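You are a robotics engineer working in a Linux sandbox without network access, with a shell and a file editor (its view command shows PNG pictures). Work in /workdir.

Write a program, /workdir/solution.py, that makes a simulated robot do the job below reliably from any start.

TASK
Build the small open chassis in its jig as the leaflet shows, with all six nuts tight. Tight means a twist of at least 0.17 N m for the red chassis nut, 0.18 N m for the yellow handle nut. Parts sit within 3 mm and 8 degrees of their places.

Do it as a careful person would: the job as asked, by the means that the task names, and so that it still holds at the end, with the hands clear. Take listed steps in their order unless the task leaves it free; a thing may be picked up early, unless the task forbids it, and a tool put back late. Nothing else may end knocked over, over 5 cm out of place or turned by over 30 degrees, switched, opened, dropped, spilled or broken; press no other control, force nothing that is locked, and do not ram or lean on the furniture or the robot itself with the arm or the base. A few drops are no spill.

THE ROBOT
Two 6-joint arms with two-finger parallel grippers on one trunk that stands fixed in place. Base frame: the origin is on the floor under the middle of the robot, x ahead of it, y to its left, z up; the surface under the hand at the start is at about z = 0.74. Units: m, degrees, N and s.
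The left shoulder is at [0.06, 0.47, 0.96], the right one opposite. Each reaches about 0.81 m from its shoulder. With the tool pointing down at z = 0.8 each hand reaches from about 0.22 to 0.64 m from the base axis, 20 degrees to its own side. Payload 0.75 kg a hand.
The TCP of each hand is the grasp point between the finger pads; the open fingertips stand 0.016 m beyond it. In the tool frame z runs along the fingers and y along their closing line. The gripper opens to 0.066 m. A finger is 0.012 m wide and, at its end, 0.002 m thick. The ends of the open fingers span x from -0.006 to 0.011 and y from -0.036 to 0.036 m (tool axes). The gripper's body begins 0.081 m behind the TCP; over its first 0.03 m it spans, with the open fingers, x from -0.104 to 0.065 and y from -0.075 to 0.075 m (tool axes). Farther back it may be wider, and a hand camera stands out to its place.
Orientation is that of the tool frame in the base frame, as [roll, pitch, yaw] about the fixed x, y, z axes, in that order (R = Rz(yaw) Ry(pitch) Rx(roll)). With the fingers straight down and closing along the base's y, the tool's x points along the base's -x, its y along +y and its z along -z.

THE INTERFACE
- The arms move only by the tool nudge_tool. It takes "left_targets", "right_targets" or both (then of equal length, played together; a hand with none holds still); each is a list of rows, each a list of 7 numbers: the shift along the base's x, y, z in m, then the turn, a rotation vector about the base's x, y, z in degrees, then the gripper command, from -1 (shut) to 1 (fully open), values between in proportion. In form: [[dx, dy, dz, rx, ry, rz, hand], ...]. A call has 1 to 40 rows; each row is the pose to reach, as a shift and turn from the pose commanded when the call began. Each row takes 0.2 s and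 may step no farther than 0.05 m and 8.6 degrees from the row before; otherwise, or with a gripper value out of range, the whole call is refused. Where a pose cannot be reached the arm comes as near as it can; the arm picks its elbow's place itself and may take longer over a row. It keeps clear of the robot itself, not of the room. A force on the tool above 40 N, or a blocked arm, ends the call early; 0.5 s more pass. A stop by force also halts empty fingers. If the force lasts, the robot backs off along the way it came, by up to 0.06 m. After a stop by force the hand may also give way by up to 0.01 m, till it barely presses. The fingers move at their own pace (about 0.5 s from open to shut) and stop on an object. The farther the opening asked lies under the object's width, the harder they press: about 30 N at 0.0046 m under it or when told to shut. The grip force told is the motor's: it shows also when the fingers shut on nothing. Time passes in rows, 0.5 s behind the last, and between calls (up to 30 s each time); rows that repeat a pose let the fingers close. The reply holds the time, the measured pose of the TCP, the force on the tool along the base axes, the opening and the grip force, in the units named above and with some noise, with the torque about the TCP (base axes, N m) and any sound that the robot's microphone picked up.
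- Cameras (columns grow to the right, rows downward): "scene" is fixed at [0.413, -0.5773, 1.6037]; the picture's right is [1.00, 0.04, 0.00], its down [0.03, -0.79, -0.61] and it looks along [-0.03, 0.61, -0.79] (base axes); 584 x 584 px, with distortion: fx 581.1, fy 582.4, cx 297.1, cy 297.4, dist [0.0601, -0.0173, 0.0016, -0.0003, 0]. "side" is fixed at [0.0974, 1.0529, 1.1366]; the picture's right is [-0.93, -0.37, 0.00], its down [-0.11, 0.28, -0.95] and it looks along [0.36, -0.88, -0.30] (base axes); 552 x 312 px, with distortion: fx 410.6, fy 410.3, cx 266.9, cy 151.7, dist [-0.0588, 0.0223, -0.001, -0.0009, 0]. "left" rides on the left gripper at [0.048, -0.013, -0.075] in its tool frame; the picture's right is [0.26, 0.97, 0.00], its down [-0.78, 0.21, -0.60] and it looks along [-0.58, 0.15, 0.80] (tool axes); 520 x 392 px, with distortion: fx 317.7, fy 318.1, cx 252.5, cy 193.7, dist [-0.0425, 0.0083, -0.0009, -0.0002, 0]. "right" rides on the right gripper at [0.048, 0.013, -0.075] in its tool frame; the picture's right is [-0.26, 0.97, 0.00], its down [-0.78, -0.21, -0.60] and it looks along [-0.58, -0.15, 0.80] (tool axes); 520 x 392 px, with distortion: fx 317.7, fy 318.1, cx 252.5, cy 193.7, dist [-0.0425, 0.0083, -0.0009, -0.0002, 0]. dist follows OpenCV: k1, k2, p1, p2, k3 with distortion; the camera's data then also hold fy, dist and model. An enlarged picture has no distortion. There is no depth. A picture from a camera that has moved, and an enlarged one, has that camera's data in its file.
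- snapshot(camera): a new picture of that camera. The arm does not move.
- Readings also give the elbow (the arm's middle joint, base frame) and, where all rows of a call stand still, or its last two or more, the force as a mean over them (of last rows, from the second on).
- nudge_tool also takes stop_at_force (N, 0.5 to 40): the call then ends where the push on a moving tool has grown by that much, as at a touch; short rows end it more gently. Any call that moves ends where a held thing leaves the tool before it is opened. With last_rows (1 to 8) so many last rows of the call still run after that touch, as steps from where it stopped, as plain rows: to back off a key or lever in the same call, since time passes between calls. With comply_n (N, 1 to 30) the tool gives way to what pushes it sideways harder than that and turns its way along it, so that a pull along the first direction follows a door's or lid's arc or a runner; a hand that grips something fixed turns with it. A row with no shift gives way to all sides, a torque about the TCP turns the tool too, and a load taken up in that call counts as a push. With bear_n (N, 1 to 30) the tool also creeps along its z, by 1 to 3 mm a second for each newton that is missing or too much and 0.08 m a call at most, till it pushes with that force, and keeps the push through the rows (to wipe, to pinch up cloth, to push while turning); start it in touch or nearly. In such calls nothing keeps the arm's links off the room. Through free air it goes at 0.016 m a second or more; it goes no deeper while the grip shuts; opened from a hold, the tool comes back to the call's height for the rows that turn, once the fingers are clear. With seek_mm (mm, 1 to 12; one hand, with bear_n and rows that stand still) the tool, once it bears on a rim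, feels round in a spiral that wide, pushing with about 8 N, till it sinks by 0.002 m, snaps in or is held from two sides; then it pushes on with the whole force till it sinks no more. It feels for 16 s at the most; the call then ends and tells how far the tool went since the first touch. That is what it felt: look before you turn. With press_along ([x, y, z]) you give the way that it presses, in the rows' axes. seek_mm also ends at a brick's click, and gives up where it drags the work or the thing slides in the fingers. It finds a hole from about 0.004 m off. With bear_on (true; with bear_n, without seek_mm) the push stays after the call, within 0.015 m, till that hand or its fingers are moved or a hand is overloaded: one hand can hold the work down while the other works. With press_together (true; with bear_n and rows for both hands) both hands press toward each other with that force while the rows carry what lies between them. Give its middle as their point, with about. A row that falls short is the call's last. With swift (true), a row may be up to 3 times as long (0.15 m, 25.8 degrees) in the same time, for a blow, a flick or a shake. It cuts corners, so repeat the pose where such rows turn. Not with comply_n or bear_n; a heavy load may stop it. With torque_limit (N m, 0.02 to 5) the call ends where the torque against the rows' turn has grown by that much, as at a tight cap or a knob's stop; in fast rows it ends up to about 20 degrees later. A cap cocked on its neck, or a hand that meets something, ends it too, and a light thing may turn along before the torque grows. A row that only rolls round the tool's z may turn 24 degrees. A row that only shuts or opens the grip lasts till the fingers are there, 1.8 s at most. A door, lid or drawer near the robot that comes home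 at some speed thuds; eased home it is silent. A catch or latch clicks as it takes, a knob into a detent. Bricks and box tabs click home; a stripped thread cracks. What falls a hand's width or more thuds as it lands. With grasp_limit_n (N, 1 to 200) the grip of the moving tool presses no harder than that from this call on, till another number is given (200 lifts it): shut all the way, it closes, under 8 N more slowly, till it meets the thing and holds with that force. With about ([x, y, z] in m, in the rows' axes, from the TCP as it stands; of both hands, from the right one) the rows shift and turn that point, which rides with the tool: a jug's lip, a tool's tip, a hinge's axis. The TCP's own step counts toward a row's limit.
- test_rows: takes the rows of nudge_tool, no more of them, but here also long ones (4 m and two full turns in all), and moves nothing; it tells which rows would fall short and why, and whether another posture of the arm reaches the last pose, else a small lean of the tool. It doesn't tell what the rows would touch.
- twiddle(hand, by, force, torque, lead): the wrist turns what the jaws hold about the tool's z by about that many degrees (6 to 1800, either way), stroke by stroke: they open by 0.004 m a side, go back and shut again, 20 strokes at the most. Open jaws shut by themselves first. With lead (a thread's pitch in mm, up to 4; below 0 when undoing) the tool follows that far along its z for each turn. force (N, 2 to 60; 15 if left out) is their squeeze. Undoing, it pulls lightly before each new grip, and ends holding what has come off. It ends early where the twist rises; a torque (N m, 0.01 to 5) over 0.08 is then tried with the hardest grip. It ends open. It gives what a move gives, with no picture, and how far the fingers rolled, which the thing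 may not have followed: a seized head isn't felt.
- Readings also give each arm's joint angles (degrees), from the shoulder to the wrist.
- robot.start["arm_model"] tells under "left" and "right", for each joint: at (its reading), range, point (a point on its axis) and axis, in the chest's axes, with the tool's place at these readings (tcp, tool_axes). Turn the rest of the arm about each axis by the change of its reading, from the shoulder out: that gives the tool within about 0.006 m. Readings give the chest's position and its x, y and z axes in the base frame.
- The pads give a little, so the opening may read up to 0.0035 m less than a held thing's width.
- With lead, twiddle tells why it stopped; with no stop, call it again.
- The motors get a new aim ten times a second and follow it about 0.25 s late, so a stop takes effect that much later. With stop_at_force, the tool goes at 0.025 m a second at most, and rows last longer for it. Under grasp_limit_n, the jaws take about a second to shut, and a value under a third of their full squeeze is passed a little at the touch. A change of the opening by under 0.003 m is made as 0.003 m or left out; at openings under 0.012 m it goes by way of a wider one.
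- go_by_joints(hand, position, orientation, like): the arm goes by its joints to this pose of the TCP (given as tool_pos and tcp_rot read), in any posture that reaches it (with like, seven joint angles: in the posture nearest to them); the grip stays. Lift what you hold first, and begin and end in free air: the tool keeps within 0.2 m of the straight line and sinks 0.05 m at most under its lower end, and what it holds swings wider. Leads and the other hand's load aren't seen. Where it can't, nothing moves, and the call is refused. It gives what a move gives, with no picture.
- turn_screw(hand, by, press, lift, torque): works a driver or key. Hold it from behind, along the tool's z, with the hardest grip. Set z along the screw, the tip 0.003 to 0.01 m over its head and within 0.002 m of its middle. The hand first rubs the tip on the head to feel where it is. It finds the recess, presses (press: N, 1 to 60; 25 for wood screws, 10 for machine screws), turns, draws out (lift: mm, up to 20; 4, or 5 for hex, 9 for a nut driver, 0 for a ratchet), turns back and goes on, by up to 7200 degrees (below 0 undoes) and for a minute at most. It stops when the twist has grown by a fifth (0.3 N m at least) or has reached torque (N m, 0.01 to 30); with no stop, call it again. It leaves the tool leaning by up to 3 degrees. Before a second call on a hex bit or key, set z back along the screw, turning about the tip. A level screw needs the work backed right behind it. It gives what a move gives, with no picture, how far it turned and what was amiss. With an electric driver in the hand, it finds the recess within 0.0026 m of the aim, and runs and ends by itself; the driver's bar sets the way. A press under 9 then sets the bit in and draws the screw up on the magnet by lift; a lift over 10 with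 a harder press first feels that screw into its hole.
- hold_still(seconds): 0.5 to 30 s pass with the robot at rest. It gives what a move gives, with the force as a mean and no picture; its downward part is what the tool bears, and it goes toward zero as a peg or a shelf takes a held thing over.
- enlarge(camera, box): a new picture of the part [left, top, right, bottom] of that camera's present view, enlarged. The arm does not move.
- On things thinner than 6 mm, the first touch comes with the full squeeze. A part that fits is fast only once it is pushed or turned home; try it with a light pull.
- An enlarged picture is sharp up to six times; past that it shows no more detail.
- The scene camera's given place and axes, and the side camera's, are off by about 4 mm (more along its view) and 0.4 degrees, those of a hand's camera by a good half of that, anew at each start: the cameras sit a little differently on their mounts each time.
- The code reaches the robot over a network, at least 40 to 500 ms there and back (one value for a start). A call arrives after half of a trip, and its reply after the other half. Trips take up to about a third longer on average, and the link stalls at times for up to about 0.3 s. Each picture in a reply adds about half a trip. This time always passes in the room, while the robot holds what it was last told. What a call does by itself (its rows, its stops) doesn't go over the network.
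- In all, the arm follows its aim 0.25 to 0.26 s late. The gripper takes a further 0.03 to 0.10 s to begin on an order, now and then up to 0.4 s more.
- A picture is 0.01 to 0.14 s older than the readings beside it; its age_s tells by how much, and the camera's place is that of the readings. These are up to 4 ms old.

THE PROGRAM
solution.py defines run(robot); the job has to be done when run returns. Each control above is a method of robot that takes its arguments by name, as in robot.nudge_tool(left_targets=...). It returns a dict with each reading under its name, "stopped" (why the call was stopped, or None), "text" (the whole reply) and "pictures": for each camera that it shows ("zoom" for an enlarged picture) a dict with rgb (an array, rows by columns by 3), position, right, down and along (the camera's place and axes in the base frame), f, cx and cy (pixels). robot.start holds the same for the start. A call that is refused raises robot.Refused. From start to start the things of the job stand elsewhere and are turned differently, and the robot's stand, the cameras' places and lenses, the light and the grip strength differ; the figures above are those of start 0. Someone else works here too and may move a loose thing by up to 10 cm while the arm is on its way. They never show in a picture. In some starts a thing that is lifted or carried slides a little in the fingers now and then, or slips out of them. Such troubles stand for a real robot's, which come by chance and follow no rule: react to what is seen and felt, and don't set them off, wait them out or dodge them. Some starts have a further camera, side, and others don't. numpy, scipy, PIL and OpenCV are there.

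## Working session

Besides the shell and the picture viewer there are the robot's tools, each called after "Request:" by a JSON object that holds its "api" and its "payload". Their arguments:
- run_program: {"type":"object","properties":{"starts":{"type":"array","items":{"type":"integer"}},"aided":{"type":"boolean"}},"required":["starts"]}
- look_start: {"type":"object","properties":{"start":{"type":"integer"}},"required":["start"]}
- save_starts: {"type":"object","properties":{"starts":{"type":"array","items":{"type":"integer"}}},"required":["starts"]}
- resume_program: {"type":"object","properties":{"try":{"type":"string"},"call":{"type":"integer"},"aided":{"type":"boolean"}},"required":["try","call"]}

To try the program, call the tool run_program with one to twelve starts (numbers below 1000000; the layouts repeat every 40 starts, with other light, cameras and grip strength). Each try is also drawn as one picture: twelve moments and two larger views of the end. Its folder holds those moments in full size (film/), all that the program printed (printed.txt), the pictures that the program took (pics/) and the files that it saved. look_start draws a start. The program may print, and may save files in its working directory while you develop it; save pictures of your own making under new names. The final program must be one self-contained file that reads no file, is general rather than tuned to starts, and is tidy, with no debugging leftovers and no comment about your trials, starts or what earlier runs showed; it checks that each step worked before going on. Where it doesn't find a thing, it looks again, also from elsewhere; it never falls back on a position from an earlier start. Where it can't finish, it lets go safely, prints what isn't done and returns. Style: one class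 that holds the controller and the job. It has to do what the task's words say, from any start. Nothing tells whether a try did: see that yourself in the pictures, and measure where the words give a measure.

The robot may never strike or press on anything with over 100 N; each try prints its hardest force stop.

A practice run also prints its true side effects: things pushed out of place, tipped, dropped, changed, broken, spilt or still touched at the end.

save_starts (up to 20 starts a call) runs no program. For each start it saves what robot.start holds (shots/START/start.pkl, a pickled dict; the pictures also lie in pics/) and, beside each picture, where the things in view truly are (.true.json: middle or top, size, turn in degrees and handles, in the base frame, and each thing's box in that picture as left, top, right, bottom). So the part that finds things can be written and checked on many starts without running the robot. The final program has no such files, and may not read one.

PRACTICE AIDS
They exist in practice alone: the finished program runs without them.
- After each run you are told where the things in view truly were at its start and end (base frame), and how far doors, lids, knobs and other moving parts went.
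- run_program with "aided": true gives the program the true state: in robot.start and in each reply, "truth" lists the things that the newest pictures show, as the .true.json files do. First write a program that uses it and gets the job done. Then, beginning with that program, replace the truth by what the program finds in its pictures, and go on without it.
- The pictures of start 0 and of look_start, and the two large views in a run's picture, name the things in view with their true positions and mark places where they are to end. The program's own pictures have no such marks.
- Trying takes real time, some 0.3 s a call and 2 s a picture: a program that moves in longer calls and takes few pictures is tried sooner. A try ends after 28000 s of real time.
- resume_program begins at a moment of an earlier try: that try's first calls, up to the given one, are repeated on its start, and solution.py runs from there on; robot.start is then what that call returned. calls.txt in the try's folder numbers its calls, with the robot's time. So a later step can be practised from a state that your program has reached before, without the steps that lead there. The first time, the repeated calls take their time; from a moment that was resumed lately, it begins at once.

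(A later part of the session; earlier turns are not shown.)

```bash
cd /workdir && cat src/f4_handling.py
```

```text
    # ------------------------------------------------------------ travelling

    def lowest(self, arm, q):
        """How far over the table the hand and its load are in a posture."""
        gripper, camera, _, _, *load = self.moving_bodies(arm, q)
        return min(apply(body.pose, body.shape.cloud)[:, 2].min() for body in (gripper, camera, *load)) - TABLE

    def route(self, arm, goal):
        """A path that leads up, across over the tops of all loose parts, and down to a posture; None if none is clear."""
        scene = obstacles(self.furniture() + self.standing() + self.arm_bodies(self.other(arm)))
        needs = [max(CRUISE - self.lowest(arm, q), 0) for q in (arm.q, goal)]
        routes = []
        for first, last, fold in itertools.product((0, 0.04, 0.08, 0.16), (0, 0.04, 0.08, 0.16), (0, 0.35, 0.7, 1)):
            up, down = hoist(arm.q, needs[0] + first), hoist(goal, needs[1] + last)[::-1]
            routes.append((up, [up[-1], folded(up[-1], fold), folded(down[0], fold), down[0]], down))
        routes.sort(key=lambda legs: leg_lengths(sum(legs, [])).sum())
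        for room, (up, across, down) in itertools.product((14 * MM, 6 * MM), routes):
            postures = sweep(across, 0.02)
            postures = [postures[k] for k in np.argsort(np.arange(len(postures)) * 0.618034 % 1)]
            if all(leeway(q) > -2 * DEG and self.lowest(arm, q) > CRUISE - 0.01
                   and clearance(self.moving_bodies(arm, q), scene, 0.02) > room for q in postures):
                return [q for leg in (up, across, down) if leg_lengths(leg).sum() > MM for q in sweep(leg)] + [goal]
        return None

    def travel(self, arm, goal, gap=None):
        """Goes to a posture, and there sets the fingers to a gap."""
        arm.base = moved(arm.shoulder, arm.errors[6:12])
        self.update_tool(arm)
        path = self.route(arm, goal)
        if path is None:
            raise RuntimeError(f"the {arm.hand} arm finds no clear way")
        self.follow(arm, path, learn=0.3)
        if gap is not None and abs(gap - arm.gap) > 2 * MM:
            self.set_gap(arm, gap)

    def parkings(self, arm):
        """Folded postures out of the way; those first that hide least of the table's middle from the fixed cameras."""
        middle = level_grid(np.arange(0.3, 0.66, 0.03), np.arange(-0.24, 0.3, 0.03)) + EZ * (TABLE + 0.05)
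        postures = [np.array([np.sign(arm.base[1, 3]) * swing, -35, 125, 0, 80, 0]) * DEG for swing in (60, 90, 30, 0)]
        return sorted(postures, key=lambda q: sum(hidden(middle, eye.pose[:3, 3], world_solids(self.arm_bodies(arm, q))).sum()
                                                  for eye in self.eyes.values()))

    def park(self, arm):
        if np.abs(arm.q - arm.parking).max() > 5 * DEG:
            self.travel(arm, arm.parking)

    # ------------------------------------------------------------ measuring

    def fit(self, views, movers, start=3 * MM):
        """Fits the views' eyes, what is built so far, and the movers, each of which comes with its doubt."""
        built = [part for part in self.placed() if not any(part is body for body, _ in movers)]
        movers = movers + [(part, on_table(0.5 * MM, 0.6 * DEG)) for part in built]
        bodies = [body for body, _ in movers]
        priors = [(thing, thing.pose, doubt) for thing, doubt in movers + [(view.eye, view.eye.doubt) for view in views]]
        return fit_edges(views, [self.jig] + bodies, priors, [self.leaflet] + self.standing(*bodies), start)

    def correct(self, arm, eye):
        """Sets the arm's whole frame off so that its camera is where it was measured; this holds nearby."""
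        held = arm.held and arm.held.pose
        arm.base = eye.pose @ inverse(self.tool_at(arm, eye.q) @ arm.mount) @ arm.base
        if arm.held:
            arm.grasp = inverse(self.tool_at(arm, eye.q)) @ held
        self.update_tool(arm)

    def confirm(self, arm, part):
        """Finds a part anew from above it, since it or its neighbours may have been moved."""
        before, spots = part.pose, self.table_spots(2.5 * MM)
        views = [self.look(arm.hand), self.look_round("scene", core_of(part), 0.13)]
        self.doubt_parts(views)
        self.forget(part)
        guesses = [new_body(part.kind, before) for _ in range(2)]
        for view, guess in zip(views, guesses):
            fit_edges([view], [guess], [(guess, before, on_table(8 * MM, 8 * DEG))], self.masks(), 5 * MM)
        found = [guess for guess in guesses if guess.match > MATCHED]
        for view in views:
            found += self.candidates(view, spots[norm(spots - before[:3, 3] * [1, 1, 0] - EZ * TABLE) < 0.13], False)
        known = len(self.parts)
        self.adopt(found, views, MATCHED + 0.06)
        near = [new for new in self.parts[known:] if new.kind == part.kind and norm((new.pose - before)[:3, 3]) < 12 * MM]
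        if not near:
            raise RuntimeError(f"the {KINDS[part.kind].title} is not where it was")
        self.forget(near[0])
        self.parts.append(part)
        part.pose = min(near[0].pose @ like_turns(part.kind), key=lambda turned: norm(difference(turned, before)[3:]))

    def locate(self, arm, part, start):
        """Measures a loose part and its neighbours with the hand's own camera."""
        view = self.look(arm.hand, box_corners(part), 0.012 + start)
        near = [other for other in self.loose() if other is not part and in_picture(view, project(view, box_corners(other))[0]).any()]
        self.fit([view], [(part, on_table(2 * start, 6 * DEG))] + [(other, on_table(3 * MM, 3 * DEG)) for other in near], start)
        self.correct(arm, view.eye)
        if part.match < 0.3:
            raise RuntimeError(f"the hand's camera does not see the {KINDS[part.kind].title}")

    def measure(self, arm, part, goal, thorough=False):
        """Measures a part in or at the hand against the jig and what is built in it, with every camera that sees it.
        Where it is not found at once, or if asked to be thorough, it also tries slips in the fingers."""
        points, before = np.vstack([box_corners(part), box_corners(new_body(part.kind, goal))]), part.pose
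        views = [self.look(camera, points, 0.03) for camera in (arm.hand, *self.eyes)]
        self.fit(views, [(part, in_space(2 * MM, 2 * DEG))])
        if arm.held and (thorough or part.match < 0.5):
            tips = arm.tool @ pose(FINGERTIP)
            slips = [new_body(part.kind, tips @ pose(np.array([x, 0, z]) * MM, rot_y(tilt * DEG)) @ inverse(tips) @ before)
                     for x, z, tilt in itertools.product((-16, -8, 0, 8, 16), (-8, 0, 8), (-24, -12, 0, 12, 24))]
            for slip in slips:
                fit_edges(views, [slip], [(slip, slip.pose, in_space(4 * MM, 6 * DEG))], self.masks(), 4 * MM)
            part.pose = max([part, *slips], key=lambda body: body.match * body.seen / (body.seen + 20)).pose
            self.fit(views, [(part, in_space(2 * MM, 2 * DEG))], 2 * MM)
        self.correct(arm, views[0].eye)
        for eye in self.eyes.values():
            eye.doubt = eye.covariance + in_space(0.1 * MM, 0.005 * DEG)
        if part.match < 0.35:
            raise RuntimeError(f"the cameras do not see the {KINDS[part.kind].title} where it should be")
        return views[0].eye

    def seat_for(self, name, nominal):
        """A nominal seat, shifted and turned onto the pegs as they stand."""
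        holes = apply(nominal, KINDS[name].holes)
        pegs = [(peg, part) for part in self.placed() for peg in apply(part.pose, KINDS[part.kind].pegs)]
        mates = [min(pegs, key=lambda peg: norm((peg[0] - hole)[:2])) for hole in holes] if name != "foot" else []
        if not mates:
            return nominal
        ends = np.array([peg for peg, _ in mates])
        heading = np.arctan2(*(ends[-1] - ends[0])[1::-1]) if len(ends) > 1 else yaw_of(mates[0][1].pose)
        turn = 0 if KINDS[name].nut else wrap(heading - yaw_of(nominal), np.pi / 2)
        return moved(nominal, np.r_[(ends - holes).mean(0)[:2], 0, 0, 0, turn])

    @staticmethod
    def height_over(part, seat):
        """How far the higher of the part's holes is over its seat."""
        return apply(part.pose, KINDS[part.kind].holes)[:, 2].max() - seat[2, 3]

    # ------------------------------------------------------------ taking and leaving

    def pick(self, carry):
        arm, part = carry.arm, carry.source.part
        self.park(self.other(arm))
        self.focus, grasp, tips = core_of(part), inverse(part.pose) @ carry.take, pose(FINGERTIP)
        gap, q = carry.width + 2 * OPEN_PLAY, self.joints_to(arm, carry.take)
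        self.travel(arm, hoist(q, max(CRUISE - self.lowest(arm, q), 0.08))[-1], FULL_GAP)
        self.confirm(arm, part)
        if (clearance(self.hand_bodies(arm, part.pose @ grasp, gap), self.scene(part)) < 0
                or leeway(self.joints_to(arm, part.pose @ grasp)) < -DEG):
            raise RuntimeError(f"the {KINDS[part.kind].title} cannot be taken as planned")
        self.follow(arm, sweep([arm.q, hoist(self.joints_to(arm, part.pose @ grasp), 0.045)[-1]], 0.03), gap)
        self.locate(arm, part, 4 * MM)
        goal = part.pose @ grasp @ tips
        self.move(arm, raised(part.pose @ grasp, 0.03), raised(part.pose @ grasp, 5 * MM), step=0.012)
        self.settle(arm, tips, goal, 0.02, 1.2 * MM)
        self.dip(arm, tips, goal[2, 3] + 0.5 * MM)
        self.set_gap(arm, 0, rows=4, grasp_limit_n=200)
        if not carry.width - 4 * MM < arm.gap < carry.width + 3 * MM:
            raise RuntimeError(f"the fingers did not close on the {KINDS[part.kind].title}")
        centred = inverse(arm.tool) @ part.pose
        centred[1, 3] -= apply(centred, grasp[:3, 3])[1]
        arm.held, arm.grasp, arm.carry = part, centred, carry
        self.rise(arm, 0.03)

    def deliver(self, arm):
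        """Takes the held part to its place, or to a spot on the table."""
        place, goal = self.landing(arm)
        arm.carry.tries += 1
        self.park(self.other(arm))
        if place is None:
            self.put_down(arm, goal)
        else:
            self.insert(arm, goal)
        if arm.carry.tries == 1:
            self.shun(arm.carry, -1)

    def put_down(self, arm, goal):
        self.travel(arm, self.joints_to(arm, raised(goal, 0.015) @ inverse(arm.grasp)))
        self.measure(arm, arm.held, goal)
        self.move(arm, raised(goal, 4 * MM) @ inverse(arm.grasp), raised(goal, -1.5 * MM) @ inverse(arm.grasp), step=4 * MM)
        part = self.release(arm, goal)
        self.locate(arm, part, 4 * MM)

    def insert(self, arm, nominal):
        """Sets the held part over its pegs or pocket, sees that it has entered, and lowers it onto its seat."""
        part, kind = arm.held, KINDS[arm.held.kind]
        self.travel(arm, self.joints_to(arm, raised(nominal, kind.depth + 0.012) @ inverse(arm.grasp)))
        self.measure(arm, part, nominal, arm.carry.tries > 1)
        for attempt in range(5):
            seat = self.enter(arm, nominal)
            if self.height_over(part, seat) < kind.depth - ENTERED:
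                break
            self.move(arm, raised(arm.tool, 8 * MM), step=4 * MM)
            self.measure(arm, part, nominal, attempt == 1)
        else:
            raise RuntimeError(f"the {kind.title} does not enter its place")
        self.push_home(arm, seat)
        self.release(arm, raised(seat, NUT_RUN - 2 * MM) if kind.nut else seat)
        self.measure(arm, part, seat)
        part.place, part.tight = self.place_of(part), False
        if part.place is None:
            raise RuntimeError(f"the {kind.title} has not stayed in its place")
        part.pose = pose([*part.pose[:2, 3], (part.pose if kind.nut else seat)[2, 3]], rot_z(yaw_of(part.pose)))

    def enter(self, arm, nominal):
        """Lines the held part up just over its pegs and dips it; returns its seat."""
        part, kind = arm.held, KINDS[arm.held.kind]
        for count in range(4):
            seat, before = self.seat_for(part.kind, nominal), part.pose
            self.settle(arm, arm.grasp, raised(seat, kind.depth), kind.lever, 0.35 * MM)
            if count and norm(difference(part.pose, before) * [1, 1, 1, 0.1, 0.1, 0.1]) < 3 * MM:
                break
            self.measure(arm, part, nominal)
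        for depth in (3 * MM, 5 * MM):
            self.dip(arm, arm.grasp, seat[2, 3] + kind.depth - depth)
            self.measure(arm, part, nominal)
            if not 0.4 * MM < kind.depth - self.height_over(part, seat) < ENTERED:
                break
        return self.seat_for(part.kind, nominal)

    def push_home(self, arm, seat):
        """Slides the held part down its pegs; where it catches, it is wriggled. A nut goes only as far as the thread."""
        part, kind = arm.held, KINDS[arm.held.kind]
        end = raised(seat, NUT_RUN - 1.5 * MM) if kind.nut else seat
        for attempt in range(4):
            height = self.height_over(part, end)
            if height > 1.2 * MM:
                wriggle = [pose([x * MM, y * MM, height - 2 * MM], rot_z(yaw * MM / (kind.lever + 0.01)))
                           for x, y, yaw in attempt * np.array([[1, 1, 1], [-1, 1, -1], [-1, -1, 1], [1, -1, -1]])]
                steps = [*(wriggle if attempt else []), pose([0, 0, -1.5 * MM])]
                self.move(arm, *(end @ step @ inverse(arm.grasp) for step in steps), step=2 * MM if attempt else 6 * MM)
                self.measure(arm, part, seat)
            if self.height_over(part, end) <= 1.2 * MM:
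                return
        raise RuntimeError(f"the {kind.title} does not go down onto its seat")

    def release(self, arm, where):
        """Lets go of the held part, which is to stay where it is said to be, and lifts the hand off it."""
        part, arm.held = arm.held, None
        part.pose, self.focus = where, where[:3, 3]
        self.set_gap(arm, arm.carry.width + 2 * RELEASE_PLAY, rows=3)
        self.rise(arm, 0.04)
        return part
```

```bash
cd /workdir && cat src/f1_motion.py src/f2b_survey.py
```

```text
# ---------------------------------------------------------------- the job

TABLE, CRUISE = 0.74, 0.125
OPEN_PLAY, RELEASE_PLAY, LEAST_ROOM, RELAY_COST = 6 * MM, 3 * MM, 1.5 * MM, 3.0
FOUND, MATCHED, ENTERED = 0.55, 0.42, 1.6 * MM
NUT_GRIP, NUT_RUN, PITCH, FLAT, BEARING = 10.5 * MM, 8 * MM, 1 * MM, 45 * DEG, 2 * MM
RUNNING_GRIP, FELT_TWIST, AMPLE_TWIST = 12, 0.12, 0.28
ERROR_SIZES = np.r_[[0.05] * 6, [8 * MM] * 3, [0.4 * DEG] * 3, [0.5 * DEG] * 3, [3 * DEG] * 3]


class ChassisBuilder:
    """Holds what is known of arms, cameras and parts, and does the leaflet's steps with it.
    A step that does not work out raises RuntimeError; the builder then takes stock and goes on."""

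    def __init__(self, robot):
        self.robot = robot
        self.lenses = {name: Record(f=picture["f"], centre=np.array([picture["cx"], picture["cy"]]), rgb=picture["rgb"])
                       for name, picture in robot.start["pictures"].items()}
        self.eyes = {name: Record(pose=camera_pose(picture), doubt=in_space(5 * MM, 0.45 * DEG))
                     for name, picture in robot.start["pictures"].items() if name not in HANDS}
        self.arms = {hand: self.new_arm(hand, robot.start) for hand in HANDS}
        self.jig, self.leaflet, self.parts, self.grasp_costs = None, None, [], {}
        self.prepared, self.upset, self.focus = False, False, None
        self.read(robot.start)

    @staticmethod
    def new_arm(hand, start):
        model = start["arm_model"][hand]
        chest = pose(start["chest position"], np.array(start["chest axes"]).T)
        tool = chest @ pose(model["tcp"], Rotation.from_matrix(np.array(model["tool_axes"]).T).as_matrix())
        shoulder = pose(apply(chest, model["point"][1]))
        signs = np.array([-1, 1, 1, -1, 1, -1]) if model["axis"][0][2] < 0 else np.ones(6)
        mount = inverse(tool) @ camera_pose(start["pictures"][hand])
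        return Record(hand=hand, shoulder=shoulder, base=shoulder, signs=signs, given_mount=mount, mount=mount,
                      errors=np.zeros(len(ERROR_SIZES)), sightings=[], aim=None, sure=False, way=np.ones(6),
                      extra=np.zeros((6, 2)), grip=1.0, held=None, grasp=None, carry=None, parking=None)

    # ------------------------------------------------------------ readings and where the tools truly are

    def call(self, name, **arguments):
        reply = getattr(self.robot, name)(**arguments)
        self.read(reply)
        if reply["stopped"]:
            for arm in self.arms.values():
                arm.sure = False
            raise RuntimeError(reply["stopped"])
        for arm in self.arms.values():
            if arm.held and not self.holds(arm):
                raise RuntimeError(f"the {KINDS[arm.held.kind].title} has left the {arm.hand} hand")
        return reply

    @staticmethod
    def holds(arm):
        return arm.gap > 0.5 * arm.carry.width - 1.5 * MM

    def read(self, reply):
        for hand, arm in self.arms.items():
            turn = Rotation.from_euler("xyz", reply[hand + "_tcp_rot"], degrees=True).as_matrix()
            told = inverse(arm.shoulder) @ pose(reply[hand + "_tool_pos"], turn)
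            q = np.delete(reply[hand + "_joint angles"], 2) * DEG * arm.signs
            weights = np.r_[[DEG / MM] * 3, [1] * 3]
            arm.q = q + np.linalg.lstsq(np.vstack([jacobian(q) * weights[:, None], np.eye(6)]),
                                        np.r_[difference(told, forward(q)) * weights, np.zeros(6)], rcond=None)[0]
            arm.gap, arm.squeeze = reply[hand + "_finger_gap"], reply[hand + "_finger_force"]
            arm.force, arm.torque = np.array(reply[hand + "_force"]), np.array(reply[hand + "_wrist_torque"])
            self.update_tool(arm)

    def update_tool(self, arm):
        arm.tool = self.tool_at(arm, arm.q)
        if arm.held:
            arm.held.pose = arm.tool @ arm.grasp

    @staticmethod
    def bent(errors, q):
        """The true joint angles behind their readings: each is set off, and gives under the arm's weight."""
        return q + errors[:6] + errors[12:] * loads(q)

    def tool_at(self, arm, q):
        return arm.base @ forward(self.bent(arm.errors, q))

    def joints_to(self, arm, tool):
        """The joint readings at which the tool truly has this pose."""
        true = joints_for(inverse(arm.base) @ tool)
        q = true - arm.errors[:6]
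        return q - arm.errors[12:] * loads(q)

    def learn_sighting(self, arm, eye):
        """Refits the arm's errors with one more measured pose of its camera."""
        arm.sightings.append((eye.q, eye.pose, np.linalg.inv(eye.covariance + in_space(0.6 * MM, 0.1 * DEG))))
        for _ in range(3):
            matrix, vector = np.diag(ERROR_SIZES ** -2.0), -arm.errors * ERROR_SIZES ** -2.0
            for q, seen, weight in arm.sightings:
                points, axes, tool = joint_axes(self.bent(arm.errors, q))
                camera = arm.base @ tool @ arm.mount
                points, axes = apply(arm.base, points), axes @ arm.base[:3, :3].T
                turns = np.hstack([np.cross(axes, camera[:3, 3] - points), axes]).T
                tips = np.hstack([np.cross(np.eye(3), camera[:3, 3] - points[0]), np.eye(3)]).T
                slopes = np.hstack([turns, np.eye(6)[:, :3], tips, turns * loads(q)])
                miss = difference(seen, camera)
                trust = 1 / (1 + miss @ weight @ miss / 30) if len(arm.sightings) > 3 else 1.0
                matrix += trust * slopes.T @ weight @ slopes
                vector += trust * slopes.T @ weight @ miss
            arm.errors = arm.errors + np.linalg.solve(matrix, vector)
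            arm.base = moved(arm.shoulder, arm.errors[6:12])
        self.update_tool(arm)

    # ------------------------------------------------------------ moving

    @staticmethod
    def resting_aim(arm):
        return arm.q - trailing(arm.q, 0) - arm.extra.mean(1)

    def take_aim(self, arm):
        """Rows count from the commanded pose, which a move by joints to where the arm stands makes known."""
        aim = self.resting_aim(arm)
        tool = arm.shoulder @ forward(aim)
        self.call("go_by_joints", hand=arm.hand, position=tool[:3, 3].tolist(),
                  orientation=Rotation.from_matrix(tool[:3, :3]).as_euler("xyz", degrees=True).tolist(),
                  like=np.insert(aim * arm.signs / DEG, 2, 0).tolist())
        arm.aim, arm.sure = aim, True

    def aims_for(self, arm, path, still):
        """Motor aims that drag the joints along a path in spite of their sag and friction, and rest the still ones."""
        aims, aim, reached, way = [], arm.aim, arm.q, arm.way
        for q in path:
            moving = (np.abs(q - reached) > np.where((q - reached) * way > 0, 0.005, 0.02) * DEG) & ~still
            way = np.where(moving, np.sign(q - reached), way)
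            reached = np.where(moving, q, reached)
            dragged = q - trailing(q, way) - arm.extra[np.arange(6), (way > 0) * 1]
            aim = np.where(still, self.resting_aim(arm), np.where(moving, dragged, aim))
            aims.append(aim)
        arm.way = way
        return aims

    def follow(self, arm, path, gap=None, slack=1.0, learn=0.0, **options):
        """Plays a path of joint readings, a row each; with a gap, the fingers go there first.
        A joint whose way is within the slack stays at rest, which is more exact than moving it."""
        if not arm.sure:
            self.take_aim(arm)
        still = np.abs(np.array(path) - arm.q).max(0) <= slack * SLACK
        aims, before = [], arm.aim
        if gap is not None:
            aims, arm.grip = [arm.aim], float(np.clip(2 * gap / FULL_GAP - 1, -1, 1))
        for aim in self.aims_for(arm, path, still):
            size = difference(forward(aim), forward(before))
            rows = max(norm(size[:3]) / 0.044, norm(size[3:]) / (7.8 * DEG), np.abs(aim - before).max() / (15 * DEG))
            count = int(rows / (3 if options.get("swift") else 1)) + 1
            aims += [before + (aim - before) * k / count for k in range(1, count + 1)]
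            before = aim
        for first in range(0, len(aims), 40):
            shifts = [difference(forward(aim), forward(arm.aim)) for aim in aims[first:first + 40]]
            rows = [[*shift[:3].tolist(), *(shift[3:] / DEG).tolist(), arm.grip] for shift in shifts]
            arm.aim, arm.sure = aims[first + len(rows) - 1], False
            arm.sure = "out of reach" not in self.call("nudge_tool", **{arm.hand + "_targets": rows}, **options)["text"]
        arm.extra[np.arange(6), (arm.way > 0) * 1] += learn * np.clip(arm.q - path[-1], -DEG, DEG) * ~still

    def line(self, arm, tools, step, start=None):
        """Joint readings along straight legs through tool poses, in steps that ease off at the end."""
        tools = [arm.tool if start is None else start, *tools]
        lengths = [max(norm(d[:3]), 0.3 * norm(d[3:]), 1e-6) for d in map(difference, tools[1:], tools)]
        ends, path = np.r_[0, np.cumsum(lengths)], []
        for distance in paced(ends[-1], step):
            leg = min(np.searchsorted(ends, distance), len(lengths)) - 1
            path.append(self.joints_to(arm, between(tools[leg], tools[leg + 1], (distance - ends[leg]) / lengths[leg])))
        return path

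    def move(self, arm, *tools, step=0.02, **options):
        self.follow(arm, self.line(arm, tools, step), **options)

    def slopes(self, arm, point):
        """How each joint shifts and turns a point that rides with the tool."""
        points, axes, _ = joint_axes(self.bent(arm.errors, arm.q))
        points, axes = apply(arm.base, points), axes @ arm.base[:3, :3].T
        return np.hstack([np.cross(axes, point - points), axes]).T

    def settle(self, arm, frame, goal, lever, tolerance, hover=5 * MM):
        """Steers as few joints as it can till a dip of the shoulder alone would bring a frame of the tool to its goal.
        Every move misses by about half a millimetre, so it tries till one is good. Returns the miss that is left."""
        weights = np.array([1, 1, 1, 0.012 + 0.15 * lever, 0.012 + 0.15 * lever, 0.01 + lever])
        for count in range(30):
            now, worth = arm.tool @ frame, tolerance * (1 + max(count - 10, 0) / 12)
            slopes, miss = self.slopes(arm, now[:3, 3]) * weights[:, None], difference(goal, now) * weights
            options = []
            for chosen in itertools.product((0, 1), repeat=5):
                change = np.linalg.lstsq(slopes * np.insert(chosen, 1, 1), miss, rcond=None)[0] * np.insert(chosen, 1, 1)
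                left = norm(slopes @ change - miss)
                options.append((left ** 2 + np.dot(chosen, [1, 2, 1, 1, 1]) * worth ** 2, left, change))
            _, left, change = min(options, key=lambda option: option[0])
            change[1] += hover / slopes[2, 1]
            change[1] *= abs(change[1] * slopes[2, 1]) > 0.35 * hover
            if not change.any():
                return left
            self.follow(arm, [arm.q + change] * 2, slack=0, learn=0.15)
        return np.inf

    def dip(self, arm, frame, height, **options):
        """Lowers a frame of the tool to a height with the shoulder alone."""
        now = (arm.tool @ frame)[:3, 3]
        change = np.eye(6)[1] * (height - now[2]) / self.slopes(arm, now)[2, 1]
        self.follow(arm, [arm.q + change * share for share in (0.25, 0.5, 0.7, 0.85, 1, 1)], **options)

    def set_gap(self, arm, gap, rows=2, **options):
        """Moves only the fingers."""
        arm.grip = float(np.clip(2 * gap / FULL_GAP - 1, -1, 1))
        self.call("nudge_tool", **{arm.hand + "_targets": [[0, 0, 0, 0, 0, 0, arm.grip]] * rows}, **options)

    def rise(self, arm, height):
        self.follow(arm, sweep(hoist(arm.q, height), 0.015))

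    def withdraw(self, arm):
        """Takes the open fingers off what they held."""
        tool = backed(arm.tool, 0.045)
        if leeway(self.joints_to(arm, tool)) > 2 * DEG:
            self.move(arm, tool, step=0.015)
        else:
            self.rise(arm, 0.04)

    @staticmethod
    def expect(arm, tool, tolerance):
        if norm((arm.tool - tool)[:3, 3]) > tolerance:
            raise RuntimeError(f"the {arm.hand} hand is held up on its way")

    # ------------------------------------------------------------ finding the parts

    def missing(self, name):
        return len(KINDS[name].places) - sum(part.kind == name for part in self.parts)

    def placed(self, name=None):
        return [part for part in self.standing() if part.place is not None and name in (None, part.kind)]

    def loose(self, name=None):
        return [part for part in self.standing() if part.place is None and name in (None, part.kind)]

    def open_places(self, name):
        return [place for place in KINDS[name].places if not any(part.place is place for part in self.placed(name))]

    def forget(self, part):
        self.parts = [other for other in self.parts if other is not part]

    def over_jig(self, points):
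        return (np.abs(apply(inverse(self.jig.pose), points)[..., :2]) < [0.09, 0.125]).all(-1)

    def table_spots(self, step):
        return apply(self.jig.pose, level_grid(np.arange(-0.225, 0.305, step), np.arange(-0.53, 0.53, step)))

    def masks(self, *left_out):
        """The known things, a little larger than they are, so that they hide their own edges from a search."""
        return [self.leaflet] + [Record(shape=part.shape, pose=part.pose, blur=1.5 * MM) for part in self.standing(*left_out)]

    def candidates(self, view, spots, toppled):
        """Where the view suggests that missing parts are; toppled ones may lie any way up, and on what is built."""
        spots = spots[in_picture(view, project(view, spots)[0], -60)]
        if not len(spots):
            return []
        maps, over = search_maps(view, view.f / np.median(project(view, spots)[1])), self.over_jig(spots)
        tops = [JIG_TOP] + [top for name, top in SHELVES if self.placed(name)]
        levels = [spots[~over]] + [spots[over] + EZ * top * MM for top in tops if toppled]
        solids = world_solids([self.leaflet, *view.screens, *self.standing()])
        found = [part for name, kind in KINDS.items() if self.missing(name) for rest in kind.rests[:None if toppled else 1]
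                 for level in levels for part in search(view, maps, name, rest, level, solids, self.missing(name) + 2)]
        for part in found:
            fit_edges([view], [part], [(part, part.pose, on_table(3 * MM, 4 * DEG))], [self.leaflet], 1.2 * MM)
        return [part for part in found if part.match > 0.4]

    def place_of(self, part):
        """The open place that a part sits in, or None; a nut may still have to be run down."""
        kind = KINDS[part.kind]
        for place in self.open_places(part.kind):
            off = inverse(self.jig.pose @ place) @ part.pose
            if (norm(off[:2, 3]) < 2.5 * MM and -1.5 * MM < off[2, 3] < (NUT_RUN if kind.nut else 1.5 * MM)
                    and tilt_of(off) < 6 * DEG and abs(wrap(yaw_of(off), 2 * np.pi / kind.turns)) < 7.6 * DEG):
                return place
        return None

    def adopt(self, candidates, views, least=FOUND):
        """Takes the candidates that the views agree on for parts, the surest first; they then explain their edges."""
        distinct = []
        for part in sorted(candidates, key=lambda part: -part.match * part.seen / (part.seen + 20)):
            if all(other.kind != part.kind or norm(core_of(other) - core_of(part)) > 8 * MM
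                   or norm(other.pose[:3, 2] - part.pose[:3, 2]) > 0.1 for other in distinct):
                part.worth, part.judged = np.inf, None
                distinct.append(part)
        while distinct:
            part = distinct.pop(int(np.argmax([part.worth for part in distinct])))
            if not self.missing(part.kind) or overlaps(part, [self.leaflet] + self.loose()):
                continue
            if part.judged == len(self.parts):
                part.place = self.place_of(part)
                self.parts.append(part)
                continue
            part.worth, part.judged = agreement(views, part, self.masks()), len(self.parts)
            if part.worth > least:
                distinct.append(part)

    def doubt_parts(self, views):
        """Forgets the parts that the views should show plainly but do not."""
        for part in self.standing():
            others, matches = [self.leaflet] + self.standing(part), []
            for view in views:
                shown = len(visible_samples(view, part, world_solids([part, *others, *view.screens])).pick)
                if shown > max(20, 0.6 * len(visible_samples(boundless(view), part, world_solids([part])).pick)):
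                    matches.append(agreement([view], part, others, 4 * MM))
            if max(matches, default=1) < MATCHED:
                self.forget(part)

    def in_sight(self, view, spots):
        solids = world_solids([self.leaflet, *view.screens])
        return np.all([in_picture(view, project(view, points)[0], 10) & ~hidden(points, view.eye.pose[:3, 3], solids)
                       for points in (spots, spots + EZ * 0.05)], axis=0)

    def look_round(self, camera, spot, span=0.16):
        return self.look(camera, spot + span * level_grid((-1, 1), (-1, 1)) + EZ * 0.03, 0.02)

    def overlook(self, spot, spots, wanted):
        """Takes a hand's camera to where it sees most of the wanted spots, and returns its view."""
        arm = min(self.arms.values(), key=lambda arm: (arm.held is not None, norm(arm.base[:3, 3] - spot)))
        self.park(self.other(arm))

        def worth(q):
            lens, eye = self.lenses[arm.hand], Record(pose=self.tool_at(arm, q) @ arm.mount)
            view = Record(eye=eye, f=lens.f, centre=lens.centre, rgb=lens.rgb, screens=self.arm_bodies(arm, q, FULL_GAP))
            return (wanted * np.minimum(0.4 / norm(spots - eye.pose[:3, 3]), 1) ** 4) @ self.in_sight(view, spots)
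        postures = sorted(self.viewpoints(arm, spot, (0.3, 0.38)), key=worth, reverse=True)
        q = next((q for q in postures[:8] if self.route(arm, q)), None)
        if q is not None:
            self.travel(arm, q, FULL_GAP)
        return self.look_round(arm.hand, spot)

    def survey(self, focus=None):
        """Looks from ever new places till every part is found. A focus is where something went wrong."""
        spots, fine = self.table_spots(0.02), self.table_spots(2.5 * MM)
        if focus is None:
            wanted = 1.0 - self.over_jig(spots)
            tiles = [apply(self.jig.pose, [x, side * y, 0]) for side in (-1, 1) for x, y in ((-0.07, 0.14), (-0.09, 0.4), (0.16, 0.38))]
            fresh = [self.look_round("scene", tile) for tile in tiles]
        else:
            focus = np.r_[focus[:2], TABLE]
            wanted = 0.02 + np.exp(-(norm(spots - focus) / 0.12) ** 2)
            fresh = [self.overlook(focus, spots, wanted)] + [self.look_round(camera, focus) for camera in self.eyes]
        wanted[hidden(spots - EZ * MM, self.leaflet.pose[:3, 3] + EZ * 10, world_solids([self.leaflet]))] = 0
        views, found = [], []
        for count in range(12):
            views += fresh
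            self.doubt_parts(fresh)
            toppled = focus is not None or count > 5
            for view in fresh:
                wanted[self.in_sight(view, spots)] *= 0.2
                found += self.candidates(view, fine, toppled)
            self.adopt(found + (self.askew(found, views) if toppled else []), views, FOUND - 0.01 * count)
            if not any(self.missing(name) for name in KINDS):
                return
            spot = spots[(np.exp(-(norm(spots[:, None] - spots) / 0.08) ** 2) @ wanted).argmax()]
            fresh = [self.overlook(spot, spots, wanted), self.look_round("scene", spot)]
            wanted *= 1 - 0.5 * np.exp(-(norm(spots - spot) / 0.1) ** 2)

    def askew(self, found, views):
        """Further candidates: those found and those at the next open places, set free to shift and tilt."""
        guesses = [part for part in found if self.missing(part.kind)]
        guesses += [new_body(name, raised(self.jig.pose @ place, height)) for name in KINDS if self.missing(name)
                    for place in self.open_places(name) for height in np.arange(0, KINDS[name].depth + 5 * MM, 6 * MM)]
        parts = [new_body(guess.kind, guess.pose) for guess in guesses]
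        for part in parts:
            fit_edges(views, [part], [(part, part.pose, in_space(5 * MM, 8 * DEG))], self.masks(), 5 * MM)
        return [part for part in parts if part.match > 0.4]
```

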